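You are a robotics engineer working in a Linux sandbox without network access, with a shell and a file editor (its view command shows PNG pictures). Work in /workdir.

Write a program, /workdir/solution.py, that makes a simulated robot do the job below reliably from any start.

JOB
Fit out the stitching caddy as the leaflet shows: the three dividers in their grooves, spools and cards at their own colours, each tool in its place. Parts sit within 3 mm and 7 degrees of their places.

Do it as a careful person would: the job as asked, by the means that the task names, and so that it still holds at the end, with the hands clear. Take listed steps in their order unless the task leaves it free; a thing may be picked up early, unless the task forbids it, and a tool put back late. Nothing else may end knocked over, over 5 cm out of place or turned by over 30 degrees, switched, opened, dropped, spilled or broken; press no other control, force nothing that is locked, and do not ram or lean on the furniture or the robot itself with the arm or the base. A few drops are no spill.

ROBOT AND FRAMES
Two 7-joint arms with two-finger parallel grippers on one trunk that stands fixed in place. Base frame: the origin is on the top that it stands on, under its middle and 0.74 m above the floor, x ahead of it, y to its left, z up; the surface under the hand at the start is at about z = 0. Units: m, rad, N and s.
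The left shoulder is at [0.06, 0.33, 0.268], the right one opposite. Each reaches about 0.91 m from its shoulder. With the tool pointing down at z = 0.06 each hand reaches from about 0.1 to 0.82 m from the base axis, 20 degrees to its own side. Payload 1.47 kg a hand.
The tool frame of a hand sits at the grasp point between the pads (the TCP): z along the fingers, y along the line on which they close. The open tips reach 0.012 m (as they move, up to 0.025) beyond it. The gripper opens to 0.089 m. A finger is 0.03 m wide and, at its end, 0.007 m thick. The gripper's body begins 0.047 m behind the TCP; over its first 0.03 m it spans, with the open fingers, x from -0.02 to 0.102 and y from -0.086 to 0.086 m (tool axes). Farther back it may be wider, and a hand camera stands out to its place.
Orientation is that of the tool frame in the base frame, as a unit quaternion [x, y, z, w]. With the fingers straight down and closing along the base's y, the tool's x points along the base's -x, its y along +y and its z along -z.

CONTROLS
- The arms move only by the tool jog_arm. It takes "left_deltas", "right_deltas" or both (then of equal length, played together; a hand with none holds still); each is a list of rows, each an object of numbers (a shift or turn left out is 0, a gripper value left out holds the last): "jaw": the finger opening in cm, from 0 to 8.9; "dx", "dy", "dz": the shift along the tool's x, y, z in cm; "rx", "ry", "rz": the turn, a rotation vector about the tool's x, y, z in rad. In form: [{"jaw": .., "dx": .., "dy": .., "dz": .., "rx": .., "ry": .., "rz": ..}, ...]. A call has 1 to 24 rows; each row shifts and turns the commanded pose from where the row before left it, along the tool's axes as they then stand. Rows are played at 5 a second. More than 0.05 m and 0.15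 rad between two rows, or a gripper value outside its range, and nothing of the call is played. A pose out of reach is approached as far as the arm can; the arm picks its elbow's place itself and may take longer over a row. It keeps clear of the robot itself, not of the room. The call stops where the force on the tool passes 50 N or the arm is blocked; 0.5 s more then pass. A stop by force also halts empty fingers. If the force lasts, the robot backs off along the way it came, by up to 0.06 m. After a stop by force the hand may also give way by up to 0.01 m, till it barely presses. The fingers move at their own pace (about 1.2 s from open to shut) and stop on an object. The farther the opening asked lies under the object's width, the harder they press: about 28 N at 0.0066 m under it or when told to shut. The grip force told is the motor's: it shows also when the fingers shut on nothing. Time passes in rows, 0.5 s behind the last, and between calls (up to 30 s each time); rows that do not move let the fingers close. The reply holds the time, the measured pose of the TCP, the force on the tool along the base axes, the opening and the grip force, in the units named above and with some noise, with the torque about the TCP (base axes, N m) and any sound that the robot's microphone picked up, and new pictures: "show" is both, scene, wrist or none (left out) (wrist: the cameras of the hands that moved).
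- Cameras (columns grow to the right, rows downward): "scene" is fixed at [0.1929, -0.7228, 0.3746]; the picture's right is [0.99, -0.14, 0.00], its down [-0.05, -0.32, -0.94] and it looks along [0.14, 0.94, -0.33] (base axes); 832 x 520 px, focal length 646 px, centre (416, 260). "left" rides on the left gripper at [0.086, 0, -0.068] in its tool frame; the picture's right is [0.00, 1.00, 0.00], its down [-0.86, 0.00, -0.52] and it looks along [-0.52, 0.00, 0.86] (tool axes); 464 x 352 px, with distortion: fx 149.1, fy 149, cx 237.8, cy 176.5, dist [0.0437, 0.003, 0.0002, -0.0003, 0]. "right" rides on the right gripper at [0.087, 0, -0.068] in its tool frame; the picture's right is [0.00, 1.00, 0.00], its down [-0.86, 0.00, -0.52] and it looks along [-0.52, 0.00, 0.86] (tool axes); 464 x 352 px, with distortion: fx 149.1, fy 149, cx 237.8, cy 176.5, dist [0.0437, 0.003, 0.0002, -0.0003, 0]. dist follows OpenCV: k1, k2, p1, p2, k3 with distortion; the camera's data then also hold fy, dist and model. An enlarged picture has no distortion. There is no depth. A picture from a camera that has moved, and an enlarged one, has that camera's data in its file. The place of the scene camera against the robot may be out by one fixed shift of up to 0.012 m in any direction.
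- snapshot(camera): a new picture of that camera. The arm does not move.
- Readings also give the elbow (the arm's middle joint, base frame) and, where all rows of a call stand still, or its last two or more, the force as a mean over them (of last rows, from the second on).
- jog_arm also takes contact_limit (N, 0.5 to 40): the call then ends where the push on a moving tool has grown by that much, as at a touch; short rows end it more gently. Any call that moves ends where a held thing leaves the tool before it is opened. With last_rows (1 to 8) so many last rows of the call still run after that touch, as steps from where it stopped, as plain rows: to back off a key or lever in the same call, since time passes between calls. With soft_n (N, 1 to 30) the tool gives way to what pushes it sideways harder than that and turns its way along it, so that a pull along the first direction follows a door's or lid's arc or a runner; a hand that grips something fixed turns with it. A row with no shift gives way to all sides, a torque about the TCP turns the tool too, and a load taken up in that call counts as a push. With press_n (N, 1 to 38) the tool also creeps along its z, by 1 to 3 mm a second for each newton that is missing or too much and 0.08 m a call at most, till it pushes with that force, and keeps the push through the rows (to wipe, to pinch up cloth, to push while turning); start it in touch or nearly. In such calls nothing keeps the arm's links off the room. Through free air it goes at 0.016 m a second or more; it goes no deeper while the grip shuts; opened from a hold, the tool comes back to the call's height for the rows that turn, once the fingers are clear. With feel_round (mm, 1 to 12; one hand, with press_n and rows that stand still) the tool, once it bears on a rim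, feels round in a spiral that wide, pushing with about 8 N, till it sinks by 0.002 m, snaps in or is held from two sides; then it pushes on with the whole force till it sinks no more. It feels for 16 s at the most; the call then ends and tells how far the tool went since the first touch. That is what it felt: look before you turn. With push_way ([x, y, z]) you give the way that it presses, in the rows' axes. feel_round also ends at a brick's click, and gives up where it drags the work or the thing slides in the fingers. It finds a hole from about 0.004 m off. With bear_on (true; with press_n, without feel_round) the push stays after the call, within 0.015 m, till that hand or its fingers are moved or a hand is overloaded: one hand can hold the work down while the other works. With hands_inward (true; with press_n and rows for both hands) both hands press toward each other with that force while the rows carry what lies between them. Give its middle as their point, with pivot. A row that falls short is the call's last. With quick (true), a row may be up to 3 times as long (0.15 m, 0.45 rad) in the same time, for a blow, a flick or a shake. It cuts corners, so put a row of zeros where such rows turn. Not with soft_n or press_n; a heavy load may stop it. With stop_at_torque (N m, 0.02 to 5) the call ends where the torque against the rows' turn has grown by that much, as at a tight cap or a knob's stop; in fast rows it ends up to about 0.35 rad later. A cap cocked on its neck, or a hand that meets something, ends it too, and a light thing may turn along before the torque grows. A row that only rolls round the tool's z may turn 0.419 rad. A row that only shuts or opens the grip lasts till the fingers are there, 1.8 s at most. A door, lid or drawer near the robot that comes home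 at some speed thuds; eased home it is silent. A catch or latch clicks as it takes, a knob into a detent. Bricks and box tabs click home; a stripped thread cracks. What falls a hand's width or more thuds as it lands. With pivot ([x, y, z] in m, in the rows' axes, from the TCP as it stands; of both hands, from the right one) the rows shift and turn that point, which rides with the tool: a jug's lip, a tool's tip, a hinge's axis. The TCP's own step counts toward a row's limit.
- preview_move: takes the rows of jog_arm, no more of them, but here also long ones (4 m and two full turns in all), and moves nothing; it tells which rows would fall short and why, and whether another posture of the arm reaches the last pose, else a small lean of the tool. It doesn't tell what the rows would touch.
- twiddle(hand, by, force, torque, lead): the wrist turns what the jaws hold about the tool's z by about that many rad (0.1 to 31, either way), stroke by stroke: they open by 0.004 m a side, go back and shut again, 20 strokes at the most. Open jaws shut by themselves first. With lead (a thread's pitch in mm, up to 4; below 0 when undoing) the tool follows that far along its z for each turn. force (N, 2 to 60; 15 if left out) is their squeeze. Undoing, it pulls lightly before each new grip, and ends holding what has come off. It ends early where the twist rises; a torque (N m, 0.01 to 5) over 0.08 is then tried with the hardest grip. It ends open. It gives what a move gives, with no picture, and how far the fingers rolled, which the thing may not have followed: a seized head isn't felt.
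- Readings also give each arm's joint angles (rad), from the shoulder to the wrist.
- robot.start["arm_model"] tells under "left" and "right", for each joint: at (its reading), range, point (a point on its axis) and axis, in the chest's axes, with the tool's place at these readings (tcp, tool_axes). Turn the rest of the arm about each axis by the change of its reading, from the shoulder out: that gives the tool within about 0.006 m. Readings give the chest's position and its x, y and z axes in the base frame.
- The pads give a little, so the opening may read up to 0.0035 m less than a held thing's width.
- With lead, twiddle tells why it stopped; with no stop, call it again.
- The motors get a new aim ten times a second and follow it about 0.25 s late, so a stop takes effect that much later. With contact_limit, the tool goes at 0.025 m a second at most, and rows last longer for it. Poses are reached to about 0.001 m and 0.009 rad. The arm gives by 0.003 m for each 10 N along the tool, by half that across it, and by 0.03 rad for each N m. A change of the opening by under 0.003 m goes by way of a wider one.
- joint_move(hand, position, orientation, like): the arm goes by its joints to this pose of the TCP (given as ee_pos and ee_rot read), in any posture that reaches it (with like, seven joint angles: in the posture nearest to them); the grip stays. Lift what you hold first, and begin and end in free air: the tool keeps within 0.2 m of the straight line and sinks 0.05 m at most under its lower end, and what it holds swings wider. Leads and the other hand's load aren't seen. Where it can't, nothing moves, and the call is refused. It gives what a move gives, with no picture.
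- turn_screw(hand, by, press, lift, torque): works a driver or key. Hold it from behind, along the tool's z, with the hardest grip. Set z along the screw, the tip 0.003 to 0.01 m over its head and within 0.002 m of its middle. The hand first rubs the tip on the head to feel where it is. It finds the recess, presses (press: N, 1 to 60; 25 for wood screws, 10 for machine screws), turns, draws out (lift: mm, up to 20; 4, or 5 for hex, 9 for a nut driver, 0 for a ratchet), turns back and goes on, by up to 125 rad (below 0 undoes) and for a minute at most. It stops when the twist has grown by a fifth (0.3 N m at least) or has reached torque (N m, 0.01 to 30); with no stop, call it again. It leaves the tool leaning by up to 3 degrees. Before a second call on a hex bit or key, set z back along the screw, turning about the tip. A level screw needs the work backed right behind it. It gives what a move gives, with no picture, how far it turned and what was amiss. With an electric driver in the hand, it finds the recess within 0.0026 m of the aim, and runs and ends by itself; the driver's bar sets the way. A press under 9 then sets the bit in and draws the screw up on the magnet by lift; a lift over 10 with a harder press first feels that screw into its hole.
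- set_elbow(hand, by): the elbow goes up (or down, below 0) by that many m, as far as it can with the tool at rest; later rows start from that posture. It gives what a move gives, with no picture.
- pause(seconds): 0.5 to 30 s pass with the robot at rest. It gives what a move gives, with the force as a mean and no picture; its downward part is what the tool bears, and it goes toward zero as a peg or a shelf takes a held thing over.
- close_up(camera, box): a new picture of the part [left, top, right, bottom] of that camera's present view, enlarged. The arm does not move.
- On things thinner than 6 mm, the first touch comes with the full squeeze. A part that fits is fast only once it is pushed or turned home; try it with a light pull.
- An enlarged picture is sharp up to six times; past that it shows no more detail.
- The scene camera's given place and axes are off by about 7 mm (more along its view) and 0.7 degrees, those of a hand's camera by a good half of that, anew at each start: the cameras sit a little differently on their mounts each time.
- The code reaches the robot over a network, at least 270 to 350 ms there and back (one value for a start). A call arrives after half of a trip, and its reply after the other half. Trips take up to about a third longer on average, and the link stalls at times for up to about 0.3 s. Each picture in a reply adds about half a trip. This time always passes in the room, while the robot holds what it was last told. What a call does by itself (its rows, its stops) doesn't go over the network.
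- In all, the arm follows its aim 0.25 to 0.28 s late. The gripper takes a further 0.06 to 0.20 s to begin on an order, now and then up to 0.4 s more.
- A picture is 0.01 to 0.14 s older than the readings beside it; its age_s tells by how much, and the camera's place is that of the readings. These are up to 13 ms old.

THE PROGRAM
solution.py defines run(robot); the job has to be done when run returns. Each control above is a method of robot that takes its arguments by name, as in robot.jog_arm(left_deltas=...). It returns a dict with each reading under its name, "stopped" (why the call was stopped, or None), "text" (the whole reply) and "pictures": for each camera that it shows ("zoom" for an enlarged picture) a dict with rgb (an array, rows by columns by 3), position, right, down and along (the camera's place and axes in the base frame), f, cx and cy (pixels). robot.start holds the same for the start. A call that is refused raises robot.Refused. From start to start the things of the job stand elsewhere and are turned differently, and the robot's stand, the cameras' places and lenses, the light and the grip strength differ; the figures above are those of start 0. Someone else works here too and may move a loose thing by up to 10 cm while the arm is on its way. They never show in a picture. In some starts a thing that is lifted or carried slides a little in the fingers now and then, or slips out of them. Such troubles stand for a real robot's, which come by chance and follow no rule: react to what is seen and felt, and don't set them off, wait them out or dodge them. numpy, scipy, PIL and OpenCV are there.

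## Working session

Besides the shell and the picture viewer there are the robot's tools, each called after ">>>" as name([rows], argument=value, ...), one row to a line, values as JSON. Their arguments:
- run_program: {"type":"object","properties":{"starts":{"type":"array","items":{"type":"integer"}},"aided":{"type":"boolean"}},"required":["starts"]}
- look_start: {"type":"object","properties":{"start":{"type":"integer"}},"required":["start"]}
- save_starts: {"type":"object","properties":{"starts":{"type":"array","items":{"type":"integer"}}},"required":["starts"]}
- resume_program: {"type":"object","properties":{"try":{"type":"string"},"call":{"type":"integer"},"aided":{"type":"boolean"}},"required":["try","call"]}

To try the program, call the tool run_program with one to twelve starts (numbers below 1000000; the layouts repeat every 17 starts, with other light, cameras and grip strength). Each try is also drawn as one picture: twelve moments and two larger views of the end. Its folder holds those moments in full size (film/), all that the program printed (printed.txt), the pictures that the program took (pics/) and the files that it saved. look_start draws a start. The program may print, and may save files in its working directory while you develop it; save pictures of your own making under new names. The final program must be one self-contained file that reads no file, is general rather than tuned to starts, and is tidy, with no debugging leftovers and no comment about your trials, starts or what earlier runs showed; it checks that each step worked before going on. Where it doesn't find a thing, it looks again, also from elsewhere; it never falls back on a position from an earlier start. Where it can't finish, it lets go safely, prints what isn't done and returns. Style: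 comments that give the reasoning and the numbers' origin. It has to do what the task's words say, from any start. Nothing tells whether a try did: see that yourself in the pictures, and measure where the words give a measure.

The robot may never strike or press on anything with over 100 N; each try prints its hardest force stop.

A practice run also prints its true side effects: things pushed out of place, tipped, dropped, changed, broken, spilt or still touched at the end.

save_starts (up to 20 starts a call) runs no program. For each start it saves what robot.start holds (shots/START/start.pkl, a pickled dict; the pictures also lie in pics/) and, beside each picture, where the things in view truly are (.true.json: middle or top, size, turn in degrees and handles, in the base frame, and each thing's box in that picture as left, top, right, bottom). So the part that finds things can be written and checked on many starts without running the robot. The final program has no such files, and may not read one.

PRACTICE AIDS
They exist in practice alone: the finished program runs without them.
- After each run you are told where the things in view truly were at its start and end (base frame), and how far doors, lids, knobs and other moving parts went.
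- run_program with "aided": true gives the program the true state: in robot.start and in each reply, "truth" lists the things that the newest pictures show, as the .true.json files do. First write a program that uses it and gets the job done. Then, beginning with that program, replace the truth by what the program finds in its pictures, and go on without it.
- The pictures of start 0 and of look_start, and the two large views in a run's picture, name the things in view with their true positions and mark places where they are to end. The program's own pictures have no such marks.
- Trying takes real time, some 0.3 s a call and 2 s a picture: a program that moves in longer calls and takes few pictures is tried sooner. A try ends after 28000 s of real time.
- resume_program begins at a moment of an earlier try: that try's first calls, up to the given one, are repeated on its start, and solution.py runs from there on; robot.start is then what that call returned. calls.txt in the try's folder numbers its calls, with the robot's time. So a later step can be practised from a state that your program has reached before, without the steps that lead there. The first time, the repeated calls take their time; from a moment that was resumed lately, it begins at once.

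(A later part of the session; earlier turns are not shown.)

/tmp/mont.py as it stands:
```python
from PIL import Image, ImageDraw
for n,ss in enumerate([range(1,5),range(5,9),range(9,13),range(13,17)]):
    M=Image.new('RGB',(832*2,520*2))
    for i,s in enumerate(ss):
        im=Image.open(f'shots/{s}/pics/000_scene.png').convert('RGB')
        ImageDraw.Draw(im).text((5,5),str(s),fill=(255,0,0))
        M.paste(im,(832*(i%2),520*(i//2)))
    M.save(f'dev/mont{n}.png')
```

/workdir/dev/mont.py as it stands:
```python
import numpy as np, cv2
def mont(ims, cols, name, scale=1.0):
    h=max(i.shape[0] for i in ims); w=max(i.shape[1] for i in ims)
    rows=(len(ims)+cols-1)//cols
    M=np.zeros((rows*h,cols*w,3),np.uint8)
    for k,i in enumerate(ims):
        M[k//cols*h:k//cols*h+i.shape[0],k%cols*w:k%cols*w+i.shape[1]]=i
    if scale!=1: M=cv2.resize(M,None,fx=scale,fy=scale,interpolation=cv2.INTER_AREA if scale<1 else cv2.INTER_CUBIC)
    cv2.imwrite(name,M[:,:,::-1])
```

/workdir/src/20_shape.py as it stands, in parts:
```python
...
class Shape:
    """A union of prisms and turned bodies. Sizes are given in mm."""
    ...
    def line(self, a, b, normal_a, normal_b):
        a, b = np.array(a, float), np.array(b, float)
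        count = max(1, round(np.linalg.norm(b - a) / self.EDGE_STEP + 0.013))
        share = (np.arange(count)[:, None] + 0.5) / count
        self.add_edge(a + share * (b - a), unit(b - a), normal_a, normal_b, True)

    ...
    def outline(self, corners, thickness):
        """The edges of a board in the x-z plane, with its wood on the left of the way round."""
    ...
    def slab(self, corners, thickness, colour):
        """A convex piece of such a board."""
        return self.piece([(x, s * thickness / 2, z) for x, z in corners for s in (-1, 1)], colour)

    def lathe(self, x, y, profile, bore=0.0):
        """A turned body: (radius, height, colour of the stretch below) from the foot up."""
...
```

View /workdir/dev/a.png

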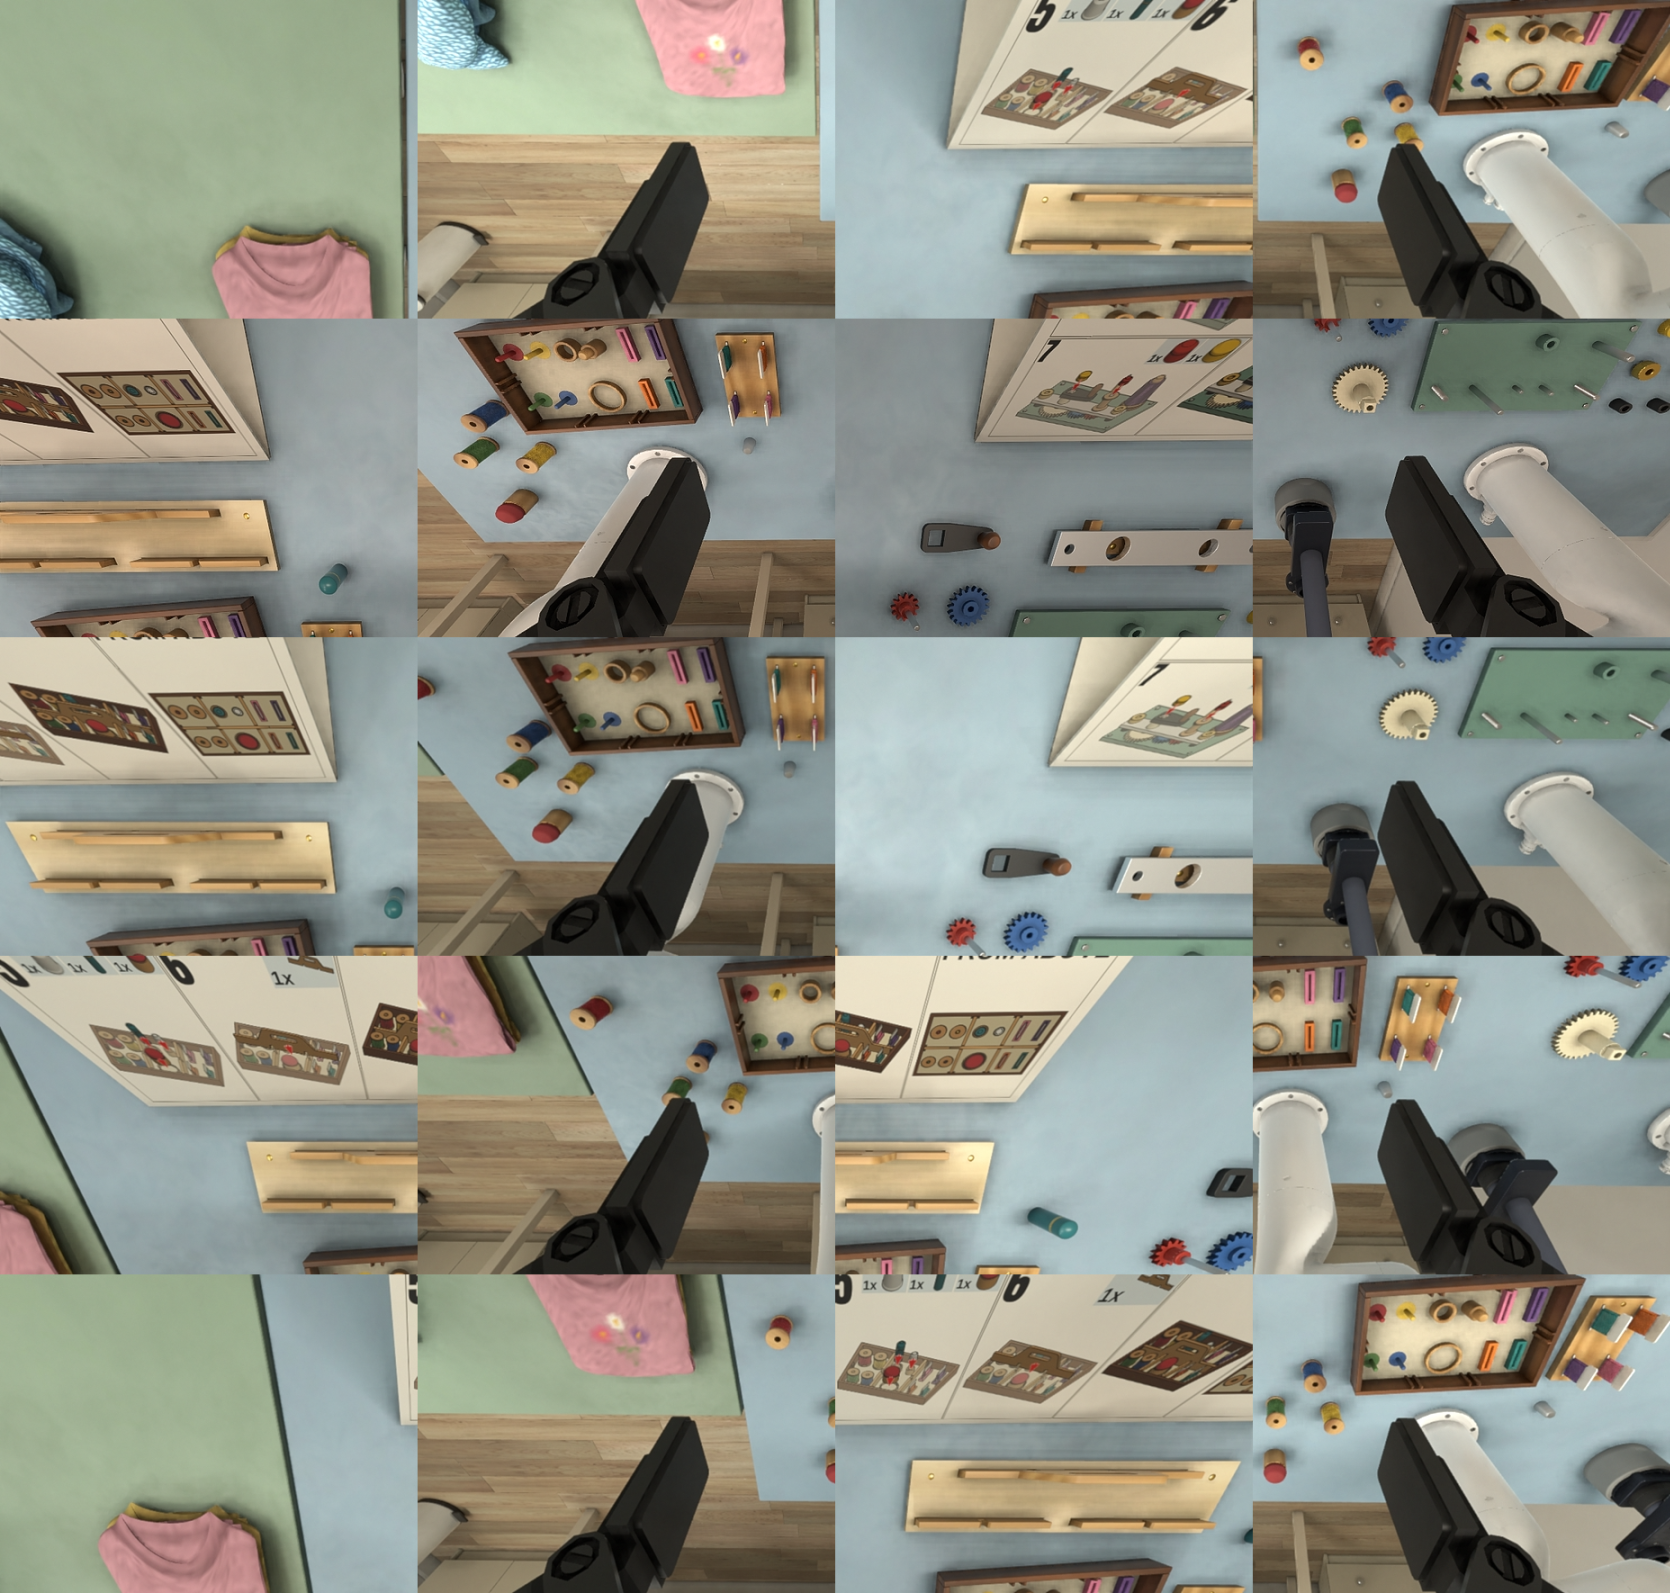

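```bash
cd /workdir && (echo "print=lambda *a,**k:None"; cat dev/base0.py dev/collect.py) > solution.py && python3 - <<'E'
import json,glob
for s in range(17):
    T={}
    for f in glob.glob(f'shots/{s}/pics/*.true.json'):
        d=json.load(open(f)); d=d if isinstance(d,list) else d.get('things',d)
        for t in d: T[t['name']]=t
    if s==0:
        print(list(T)); print(T['stitching caddy'])
    g=lambda n:[t for k,t in T.items() if n in k]
    print(s,[(t['name'][:6],[round(v*1000) for v in (t.get('centre') or t.get('middle') or t.get('top'))[:2]],t.get('yaw',t.get('turn'))) for t in g('card')+g('divider')])
E
```

```text
['stitching caddy', 'handle divider', 'short divider', 'silk spool', 'floss card', 'barrel pincushion', 'needle case', 'steel thimble', 'caddy leaflet']
{'name': 'stitching caddy', 'centre': [0.317, 0.055, 0.021], 'size': [0.24, 0.15, 0.041], 'yaw': -84.0, 'tilt': 0, 'foot_top_z': [0.0, 0.041], 'box': [52, 14, 216, 131]}
0 [('floss ', [331, -157], -90.0), ('handle', [476, 30], -90.0), ('short ', [430, -53], -90.0)]
1 [('floss ', [331, -157], -90.0), ('handle', [476, 30], -90.0), ('short ', [430, -53], -90.0)]
2 [('floss ', [331, -157], -90.0), ('handle', [476, 30], -90.0), ('short ', [430, -53], -90.0)]
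3 [('floss ', [331, -157], -90.0), ('handle', [476, 30], -90.0), ('short ', [430, -53], -90.0)]
4 [('floss ', [331, -157], -90.0), ('handle', [476, 30], -90.0), ('short ', [430, -53], -90.0)]
5 [('floss ', [331, 143], -90.0), ('handle', [476, 330], -90.0), ('short ', [430, 247], -90.0)]
6 [('floss ', [281, 193], -90.0), ('handle', [426, 380], -90.0), ('short ', [380, 297], -90.0)]
7 [('floss ', [331, 143], -90.0), ('handle', [476, 330], -90.0), ('short ', [430, 247], -90.0)]
8 [('floss ', [331, -157], -90.0), ('handle', [476, 30], -90.0), ('short ', [430, -53], -90.0)]
9 [('floss ', [331, -157], -90.0), ('handle', [476, 30], -90.0), ('short ', [430, -53], -90.0)]
10 [('floss ', [331, -157], -90.0), ('handle', [476, 30], -90.0), ('short ', [430, -53], -90.0)]
11 [('floss ', [331, -157], -90.0), ('handle', [476, 30], -90.0), ('short ', [430, -53], -90.0)]
12 [('floss ', [331, -157], -90.0), ('handle', [476, 30], -90.0), ('short ', [430, -53], -90.0)]
13 [('floss ', [331, -157], -90.0), ('handle', [476, 30], -90.0), ('short ', [430, -53], -90.0)]
14 [('floss ', [331, -157], -90.0), ('handle', [476, 30], -90.0), ('short ', [430, -53], -90.0)]
15 [('floss ', [331, 43], -90.0), ('handle', [476, 230], -90.0), ('short ', [430, 147], -90.0)]
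16 [('floss ', [331, -157], -90.0), ('handle', [476, 30], -90.0), ('short ', [430, -53], -90.0)]
```

>>> run_program(starts=[2,3,5,12,14,15], aided=true)

```text
start 2: the program ran to its end; ended at 73 s after 53 calls; force stops 0; side effects: none; picture: runs/009_start2/film.png
truly, at the start (base frame, m): stitching caddy middle [0.287, 0.026, 0.021], turned -95.0 degrees; handle divider middle [0.476, 0.03, 0.037], turned -90.0 degrees; short divider middle [0.43, 0.113, 0.014], turned -90.0 degrees; short divider middle [0.43, -0.053, 0.014], turned -90.0 degrees; silk spool middle [0.439, 0.238, 0.02], turned -101.0 degrees; silk spool middle [0.316, 0.186, 0.02], turned 161.0 degrees; silk spool middle [0.389, 0.348, 0.02], turned 63.0 degrees; silk spool middle [0.245, 0.232, 0.02], turned -157.0 degrees; floss card middle [0.259, -0.203, 0.023], turned -90.0 degrees; floss card middle [0.259, -0.157, 0.023], turned -90.0 degrees; floss card middle [0.331, -0.203, 0.023], turned -90.0 degrees; floss card middle [0.331, -0.157, 0.023], turned -90.0 degrees; barrel pincushion middle [0.304, 0.287, 0.024], turned -13.0 degrees; needle case middle [0.208, -0.25, 0.034], turned 145.0 degrees; caddy leaflet middle [0.611, -0.015, 0.133], turned -90.0 degrees; folded t-shirt middle [0.346, 0.516, 0.03], turned -89.0 degrees
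truly, at the end (base frame, m): stitching caddy middle [0.287, 0.026, 0.021], turned -95.0 degrees; handle divider middle [0.476, 0.03, 0.037], turned -90.0 degrees; short divider middle [0.43, 0.113, 0.014], turned -90.0 degrees; short divider middle [0.43, -0.053, 0.014], turned -90.0 degrees; silk spool middle [0.439, 0.238, 0.02], turned -101.0 degrees; silk spool middle [0.316, 0.186, 0.02], turned 161.0 degrees; silk spool middle [0.389, 0.348, 0.02], turned 63.0 degrees; silk spool middle [0.245, 0.232, 0.02], turned -157.0 degrees; floss card middle [0.259, -0.203, 0.023], turned -90.0 degrees; floss card middle [0.259, -0.157, 0.023], turned -90.0 degrees; floss card middle [0.331, -0.203, 0.023], turned -90.0 degrees; floss card middle [0.331, -0.157, 0.023], turned -90.0 degrees; barrel pincushion middle [0.304, 0.287, 0.024], turned -13.0 degrees; needle case middle [0.208, -0.25, 0.034], turned 145.0 degrees; steel thimble middle [0.161, -0.24, 0.011], turned 179.0 degrees; gear bridge middle [0.44, -0.62, 0.016], turned -90.0 degrees

start 3: the program ran to its end; ended at 68 s after 53 calls; force stops 0; side effects: none; picture: runs/009_start3/film.png
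truly, at the start (base frame, m): stitching caddy middle [0.305, 0.03, 0.021], turned -90.0 degrees; handle divider middle [0.476, 0.03, 0.037], turned -90.0 degrees; short divider middle [0.43, 0.113, 0.014], turned -90.0 degrees; short divider middle [0.43, -0.053, 0.014], turned -90.0 degrees; silk spool middle [0.396, 0.331, 0.02], turned 81.0 degrees; silk spool middle [0.114, 0.143, 0.02], turned 80.0 degrees; silk spool middle [0.205, 0.262, 0.02], turned -31.0 degrees; silk spool middle [0.291, 0.241, 0.02], turned -41.0 degrees; floss card middle [0.259, -0.203, 0.023], turned -90.0 degrees; floss card middle [0.259, -0.157, 0.023], turned -90.0 degrees; floss card middle [0.331, -0.203, 0.023], turned -90.0 degrees; floss card middle [0.331, -0.157, 0.023], turned -90.0 degrees; barrel pincushion middle [0.431, 0.263, 0.024], turned 27.0 degrees; needle case middle [0.193, 0.065, 0.034], turned 63.0 degrees; steel thimble middle [0.478, -0.31, 0.011], turned -30.0 degrees; caddy leaflet middle [0.613, 0.008, 0.133], turned -91.0 degrees
truly, at the end (base frame, m): stitching caddy middle [0.305, 0.03, 0.021], turned -90.0 degrees; handle divider middle [0.476, 0.03, 0.037], turned -90.0 degrees; short divider middle [0.43, 0.113, 0.014], turned -90.0 degrees; short divider middle [0.43, -0.053, 0.014], turned -90.0 degrees; silk spool middle [0.396, 0.331, 0.02], turned 81.0 degrees; silk spool middle [0.114, 0.143, 0.02], turned 80.0 degrees; silk spool middle [0.205, 0.262, 0.02], turned -31.0 degrees; silk spool middle [0.291, 0.241, 0.02], turned -41.0 degrees; floss card middle [0.259, -0.203, 0.023], turned -90.0 degrees; floss card middle [0.259, -0.157, 0.023], turned -90.0 degrees; floss card middle [0.331, -0.203, 0.023], turned -90.0 degrees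; floss card middle [0.331, -0.157, 0.023], turned -90.0 degrees; barrel pincushion middle [0.431, 0.263, 0.024], turned 27.0 degrees; needle case middle [0.193, 0.065, 0.034], turned 63.0 degrees; steel thimble middle [0.478, -0.31, 0.011], turned -30.0 degrees; gear bridge middle [0.44, -0.62, 0.016], turned -90.0 degrees

start 5: the program ran to its end; ended at 66 s after 53 calls; force stops 0; side effects: none; picture: runs/009_start5/film.png
truly, at the start (base frame, m): stitching caddy middle [0.271, 0.338, 0.021], turned -83.0 degrees; handle divider middle [0.476, 0.33, 0.037], turned -90.0 degrees; short divider middle [0.43, 0.413, 0.014], turned -90.0 degrees; short divider middle [0.43, 0.247, 0.014], turned -90.0 degrees; silk spool middle [0.291, 0.572, 0.02], turned -151.0 degrees; silk spool middle [0.077, 0.464, 0.02], turned 16.0 degrees; silk spool middle [0.207, 0.528, 0.02], turned 134.0 degrees; silk spool middle [0.408, 0.528, 0.02], turned -178.0 degrees; floss card middle [0.259, 0.097, 0.023], turned -90.0 degrees; floss card middle [0.259, 0.143, 0.023], turned -90.0 degrees; floss card middle [0.331, 0.097, 0.023], turned -90.0 degrees; floss card middle [0.331, 0.143, 0.023], turned -90.0 degrees; barrel pincushion middle [0.153, 0.632, 0.024], turned 66.0 degrees; needle case middle [0.244, 0.068, 0.034], turned -61.0 degrees; steel thimble middle [0.416, 0.028, 0.011], turned -164.0 degrees; spindle gear middle [0.375, -0.06, 0.037], turned -90.0 degrees
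truly, at the end (base frame, m): stitching caddy middle [0.271, 0.338, 0.021], turned -83.0 degrees; handle divider middle [0.476, 0.33, 0.037], turned -90.0 degrees; short divider middle [0.43, 0.413, 0.014], turned -90.0 degrees; short divider middle [0.43, 0.247, 0.014], turned -90.0 degrees; silk spool middle [0.291, 0.572, 0.02], turned -151.0 degrees; silk spool middle [0.077, 0.464, 0.02], turned 16.0 degrees; silk spool middle [0.207, 0.528, 0.02], turned 134.0 degrees; silk spool middle [0.408, 0.528, 0.02], turned -178.0 degrees; floss card middle [0.259, 0.097, 0.023], turned -90.0 degrees; floss card middle [0.259, 0.143, 0.023], turned -90.0 degrees; floss card middle [0.331, 0.097, 0.023], turned -90.0 degrees; floss card middle [0.331, 0.143, 0.023], turned -90.0 degrees; barrel pincushion middle [0.153, 0.632, 0.024], turned 66.0 degrees; needle case middle [0.244, 0.068, 0.034], turned -61.0 degrees; steel thimble middle [0.416, 0.028, 0.011], turned -164.0 degrees; cone disc middle [0.34, -0.618, 0.005], turned -90.0 degrees

start 12: the program ran to its end; ended at 74 s after 53 calls; force stops 0; side effects: none; picture: runs/009_start12/film.png
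truly, at the start (base frame, m): stitching caddy middle [0.316, 0.058, 0.021], turned -93.0 degrees; handle divider middle [0.476, 0.03, 0.037], turned -90.0 degrees; short divider middle [0.43, 0.113, 0.014], turned -90.0 degrees; short divider middle [0.43, -0.053, 0.014], turned -90.0 degrees; silk spool middle [0.351, 0.287, 0.02], turned -103.0 degrees; silk spool middle [0.145, 0.068, 0.02], turned -16.0 degrees; silk spool middle [0.373, 0.221, 0.02], turned -66.0 degrees; silk spool middle [0.198, 0.181, 0.02], turned -47.0 degrees; floss card middle [0.259, -0.203, 0.023], turned -90.0 degrees; floss card middle [0.259, -0.157, 0.023], turned -90.0 degrees; floss card middle [0.331, -0.203, 0.023], turned -90.0 degrees; floss card middle [0.331, -0.157, 0.023], turned -90.0 degrees; barrel pincushion middle [0.113, 0.233, 0.024], turned -56.0 degrees; needle case middle [0.088, -0.04, 0.034], turned -11.0 degrees; steel thimble middle [0.42, -0.28, 0.011], turned -38.0 degrees; caddy leaflet middle [0.603, -0.067, 0.133], turned -91.0 degrees
truly, at the end (base frame, m): stitching caddy middle [0.316, 0.058, 0.021], turned -93.0 degrees; handle divider middle [0.476, 0.03, 0.037], turned -90.0 degrees; short divider middle [0.43, 0.113, 0.014], turned -90.0 degrees; short divider middle [0.43, -0.053, 0.014], turned -90.0 degrees; silk spool middle [0.351, 0.287, 0.02], turned -103.0 degrees; silk spool middle [0.145, 0.068, 0.02], turned -16.0 degrees; silk spool middle [0.373, 0.221, 0.02], turned -66.0 degrees; silk spool middle [0.198, 0.181, 0.02], turned -47.0 degrees; floss card middle [0.259, -0.203, 0.023], turned -90.0 degrees; floss card middle [0.259, -0.157, 0.023], turned -90.0 degrees; floss card middle [0.331, -0.203, 0.023], turned -90.0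 degrees; floss card middle [0.331, -0.157, 0.023], turned -90.0 degrees; barrel pincushion middle [0.113, 0.233, 0.024], turned -56.0 degrees; needle case middle [0.088, -0.04, 0.034], turned -11.0 degrees; steel thimble middle [0.42, -0.28, 0.011], turned -38.0 degrees; gear bridge middle [0.44, -0.62, 0.016], turned -90.0 degrees

start 14: the program ran to its end; ended at 71 s after 53 calls; force stops 0; side effects: none; picture: runs/009_start14/film.png
truly, at the start (base frame, m): stitching caddy middle [0.325, 0.01, 0.021], turned -85.0 degrees; handle divider middle [0.476, 0.03, 0.037], turned -90.0 degrees; short divider middle [0.43, 0.113, 0.014], turned -90.0 degrees; short divider middle [0.43, -0.053, 0.014], turned -90.0 degrees; silk spool middle [0.258, 0.265, 0.02], turned 16.0 degrees; silk spool middle [0.198, 0.276, 0.02], turned -179.0 degrees; silk spool middle [0.393, 0.193, 0.02], turned 67.0 degrees; floss card middle [0.259, -0.203, 0.023], turned -90.0 degrees; floss card middle [0.259, -0.157, 0.023], turned -90.0 degrees; floss card middle [0.331, -0.203, 0.023], turned -90.0 degrees; floss card middle [0.331, -0.157, 0.023], turned -90.0 degrees; needle case middle [0.18, 0.075, 0.034], turned 55.0 degrees; steel thimble middle [0.504, -0.175, 0.011], turned 54.0 degrees; caddy leaflet middle [0.629, 0.03, 0.133], turned -90.0 degrees; folded t-shirt middle [0.346, 0.516, 0.03], turned -89.0 degrees; folded t-shirt middle [0.351, 0.521, 0.01], turned -91.0 degrees
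truly, at the end (base frame, m): stitching caddy middle [0.325, 0.01, 0.021], turned -85.0 degrees; handle divider middle [0.476, 0.03, 0.037], turned -90.0 degrees; short divider middle [0.43, 0.113, 0.014], turned -90.0 degrees; short divider middle [0.43, -0.053, 0.014], turned -90.0 degrees; silk spool middle [0.258, 0.265, 0.02], turned 16.0 degrees; silk spool middle [0.12, 0.077, 0.02], turned -113.0 degrees; silk spool middle [0.198, 0.276, 0.02], turned -179.0 degrees; silk spool middle [0.393, 0.193, 0.02], turned 67.0 degrees; floss card middle [0.259, -0.203, 0.023], turned -90.0 degrees; floss card middle [0.259, -0.157, 0.023], turned -90.0 degrees; floss card middle [0.331, -0.203, 0.023], turned -90.0 degrees; floss card middle [0.331, -0.157, 0.023], turned -90.0 degrees; needle case middle [0.18, 0.075, 0.034], turned 55.0 degrees; steel thimble middle [0.504, -0.175, 0.011], turned 54.0 degrees; gear bridge middle [0.44, -0.62, 0.016], turned -90.0 degrees; large gear middle [0.275, -0.415, 0.027], turned -90.0 degrees

start 15: the program ran to its end; ended at 67 s after 53 calls; force stops 0; side effects: none; picture: runs/009_start15/film.png
truly, at the start (base frame, m): stitching caddy middle [0.279, 0.199, 0.021], turned -94.0 degrees; handle divider middle [0.476, 0.23, 0.037], turned -90.0 degrees; short divider middle [0.43, 0.313, 0.014], turned -90.0 degrees; short divider middle [0.43, 0.147, 0.014], turned -90.0 degrees; silk spool middle [0.274, 0.472, 0.02], turned -138.0 degrees; silk spool middle [0.147, 0.256, 0.02], turned -16.0 degrees; silk spool middle [0.149, 0.486, 0.02], turned 176.0 degrees; silk spool middle [0.271, 0.379, 0.02], turned -97.0 degrees; floss card middle [0.259, -0.003, 0.023], turned -90.0 degrees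; floss card middle [0.259, 0.043, 0.023], turned -90.0 degrees; floss card middle [0.331, -0.003, 0.023], turned -90.0 degrees; floss card middle [0.331, 0.043, 0.023], turned -90.0 degrees; barrel pincushion middle [0.461, 0.432, 0.024], turned 45.0 degrees; needle case middle [0.256, -0.065, 0.034], turned 63.0 degrees; steel thimble middle [0.297, -0.091, 0.011], turned -119.0 degrees; spindle gear middle [0.375, -0.16, 0.037], turned -90.0 degrees
truly, at the end (base frame, m): stitching caddy middle [0.279, 0.199, 0.021], turned -94.0 degrees; handle divider middle [0.476, 0.23, 0.037], turned -90.0 degrees; short divider middle [0.43, 0.313, 0.014], turned -90.0 degrees; short divider middle [0.43, 0.147, 0.014], turned -90.0 degrees; silk spool middle [0.274, 0.472, 0.02], turned -138.0 degrees; silk spool middle [0.147, 0.256, 0.02], turned -16.0 degrees; silk spool middle [0.149, 0.486, 0.02], turned 176.0 degrees; silk spool middle [0.271, 0.379, 0.02], turned -97.0 degrees; floss card middle [0.259, -0.003, 0.023], turned -90.0 degrees; floss card middle [0.259, 0.043, 0.023], turned -90.0 degrees; floss card middle [0.331, -0.003, 0.023], turned -90.0 degrees; floss card middle [0.331, 0.043, 0.023], turned -90.0 degrees; barrel pincushion middle [0.461, 0.432, 0.024], turned 45.0 degrees; needle case middle [0.256, -0.065, 0.034], turned 63.0 degrees; steel thimble middle [0.297, -0.091, 0.011], turned -119.0 degrees; silk cone middle [0.435, -0.615, 0.037], turned -90.0 degrees
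```

```bash
cd /workdir && ls runs/009_start2 && cat > src/30_things.py <<'E'


# ---------------------------------------------------------------------------
# The kit, in mm, as measured in enlarged pictures. Each part has its origin in
# the middle of its foot and z up; a flat part lies in its x-z plane. The caddy
# has x along its length, from the spools to the cards.
# ---------------------------------------------------------------------------

FLOOR = 8.0           # top of the caddy's felt
RIM = 35.8            # top of its walls
ROW = 36.0            # the two rows of places lie this far to either side
GROOVE = 38.0         # the short dividers stand this far from the middle
PEGS = {"blue": (-59, -ROW), "green": (-95, -ROW), "yellow": (-59, ROW), "red": (-95, ROW)}
SLOTS = {"teal": (95, -ROW), "orange": (59, -ROW), "purple": (95, ROW), "pink": (59, ROW)}
RING, CUP, POST = (0, -ROW), (-17, ROW), (18, ROW)
SIDES = (-1, 1)


def caddy_shape():
    shape = Shape()
    long, wide, long_in, wide_in = 119.65, 74.65, 113.2, 68.2
    shape.box((-long_in, long_in), (-wide_in, wide_in), (0, FLOOR), "felt", edges=False)
    for s in SIDES:
        shape.box((-long, long), (s * wide_in, s * wide), (0, RIM), "walnut", edges=False)
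        shape.box((s * long_in, s * long), (-wide, wide), (0, RIM), "walnut", edges=False)
        for x, y, z, out in ((long, wide, RIM, s), (long_in, wide_in, RIM, -s), (long_in, wide_in, FLOOR, -s)):
            shape.line((-x, s * y, z), (x, s * y, z), UP, (0, out, 0))
            shape.line((s * x, -y, z), (s * x, y, z), UP, (out, 0, 0))
        for k in SIDES:
            shape.box((s * long_in, s * (long_in - 4)), (k * 3.5, k * 7.45), (FLOOR, RIM), "walnut")
            for x in (-GROOVE, GROOVE):
                shape.box((x + k * 3.5, x + k * 7.45), (s * wide_in, s * (wide_in - 4)), (FLOOR, RIM), "walnut")
    for colour, (x, y) in PEGS.items():
        shape.lathe(x, y, [(11.9, FLOOR, colour), (11.9, FLOOR + 0.2, colour)])
        shape.lathe(x, y, [(3.1, FLOOR, colour), (3.1, 30.25, colour), (2.15, 32, colour)])
    for colour, (x, y) in SLOTS.items():
        top = 16.6
        for s in SIDES:
            shape.box((x + s * 1.6, x + s * 5.85), (y - 21.9, y + 21.9), (FLOOR, top), colour, edges=False)
            shape.box((x - 5.85, x + 5.85), (y + s * 17.8, y + s * 21.9), (FLOOR, top), colour, edges=False)
            for dx, dy, z, out in ((5.85, 21.9, FLOOR, s), (5.85, 21.9, top, s), (1.6, 17.8, top, -s)):
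                shape.line((x + s * dx, y - dy, z), (x + s * dx, y + dy, z), UP, (out, 0, 0))
                shape.line((x - dx, y + s * dy, z), (x + dx, y + s * dy, z), UP, (0, out, 0))
    shape.lathe(*RING, [(23.25, FLOOR, "oak"), (23.25, 15.2, "oak")], bore=19.7)
    shape.lathe(*CUP, [(13.3, FLOOR, "oak"), (13.3, 21.2, "oak")], bore=9.55)
    shape.lathe(*POST, [(r, z, "oak") for r, z in ((9.4, FLOOR), (9.4, 28), (6.1, 28), (6.1, 38.2), (5, 40.2))])
    return shape


def spool_shape(colour):
    return Shape().lathe(0, 0, [(14.9, 0, "beech"), (14.9, 3, "beech"), (13.5, 3, "beech"), (13.5, 37, colour),
                                (14.9, 37, "beech"), (14.9, 40, "beech")], bore=4.15)


def pincushion_shape():
    return Shape().lathe(0, 0, [(18.0, 0, "oak"), (18.95, 1, "oak"), (18.95, 30, "oak"), (18.2, 30, "oak"),
                                (19.2, 35.5, "velvet"), (15.7, 43.5, "velvet"), (12.7, 46, "velvet"),
                                (3, 48, "velvet")])


def needle_case_shape():
    return Shape().lathe(0, 0, [(8.0, 0, "enamel"), (8.87, 1.5, "enamel"), (8.87, 46, "enamel"), (8.87, 49, "brass"),
                                (8.87, 62, "enamel"), (6.9, 65, "enamel"), (2, 67, "enamel")])


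def thimble_shape():
    return Shape().lathe(0, 0, [(r, z, "steel") for r, z in ((9.5, 0), (9.5, 2), (8.95, 3), (7.63, 18.5), (5.5, 21.6))])


def mirrored(half):
    """A whole outline from its right half, which runs from the foot to the top."""
    return half + [(-x, z) for x, z in reversed(half)]


def card_shape(colour):
    shape = Shape().box((-13.5, 13.5), (-3.6, 3.6), (13, 34.3), colour)
    for half in ([(17, 0), (17, 11), (14, 11.8)], [(14, 34.3), (17, 35.2), (17, 44.2), (15.5, 45.7)]):
        shape.slab(mirrored(half), 2.1, "white").outline(mirrored(half), 2.1)
    return shape


def short_divider_shape():
    shape = Shape().outline([(-67.3, 0), (67.3, 0), (67.3, 28), (5.35, 28), (3.6, 26.25), (3.6, 13.7),
                             (-3.6, 13.7), (-3.6, 26.25), (-5.35, 28), (-67.3, 28)], 5.9)
    for xs, zs in (((-67.3, 67.3), (0, 13.7)), ((-67.3, -3.6), (13.7, 28)), ((3.6, 67.3), (13.7, 28))):
        shape.box(xs, (-2.95, 2.95), zs, "oak", edges=False)
    return shape


def handle_divider_shape():
    shape = Shape()
    shape.outline(mirrored([(34.5, 0), (34.5, 14.4), (41.5, 14.4), (41.5, 0), (112.4, 0), (112.4, 28), (62, 28),
                            (43, 69), (40.7, 72.8), (34.6, 75.5)]), 5.9)
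    shape.outline(mirrored([(23, 61.4), (28, 56.9), (28, 48.4), (23, 43.9)]), 5.9)
    for half in ([(34.5, 0), (34.5, 14.4)], [(112.4, 14.4), (112.4, 28)], [(62, 28), (54.6, 43.9)],
                 [(46.5, 61.4), (40.7, 72.8), (34.6, 75.5)]):
        shape.slab(mirrored(half), 5.9, "oak")
    for s in SIDES:
        shape.slab([(s * 28, 43.9), (s * 54.6, 43.9), (s * 46.5, 61.4), (s * 28, 61.4)], 5.9, "oak")
        shape.box((s * 41.5, s * 112.4), (-2.95, 2.95), (0, 14.4), "oak", edges=False)
    return shape
E
cat > dev/stat1.py <<'E'
import pickle,glob,json,sys,re
for f in ('10_geometry','20_shape','30_things'): exec(open(f'/workdir/src/{f}.py').read())
from mont import mont
L=pickle.load(open('runs/009_start2/data.pkl','rb'))
print([(t['name'],t['centre']) for t in L[0]['st']['truth']][:3], L[0]['pic'].keys())
print(pickle.load(open('shots/0/start.pkl','rb'))['pictures']['left'].keys())
ims=[]
for d in sorted(glob.glob('runs/00[89]_*')):
    L=pickle.load(open(d+'/data.pkl','rb'))
    ims+=[[e['pic']['rgb'] for e in L if e['tag']=='caddy' and e['cam']==h][-2] for h in ('left','right')]
mont(ims,5,'dev/a.png',0.75)
E
python3 dev/stat1.py
```

```text
calls.txt
data.pkl
film
film.png
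pics
printed.txt
solution.py
[('stitching caddy', [0.287, 0.026, 0.021]), ('handle divider', [0.476, 0.03, 0.037]), ('short divider', [0.43, 0.113, 0.014])] dict_keys(['position', 'right', 'down', 'along', 'f', 'cx', 'cy', 'age_s', 'rgb'])
dict_keys(['position', 'right', 'down', 'along', 'f', 'cx', 'cy', 'fy', 'dist', 'model', 'age_s', 'rgb'])
```

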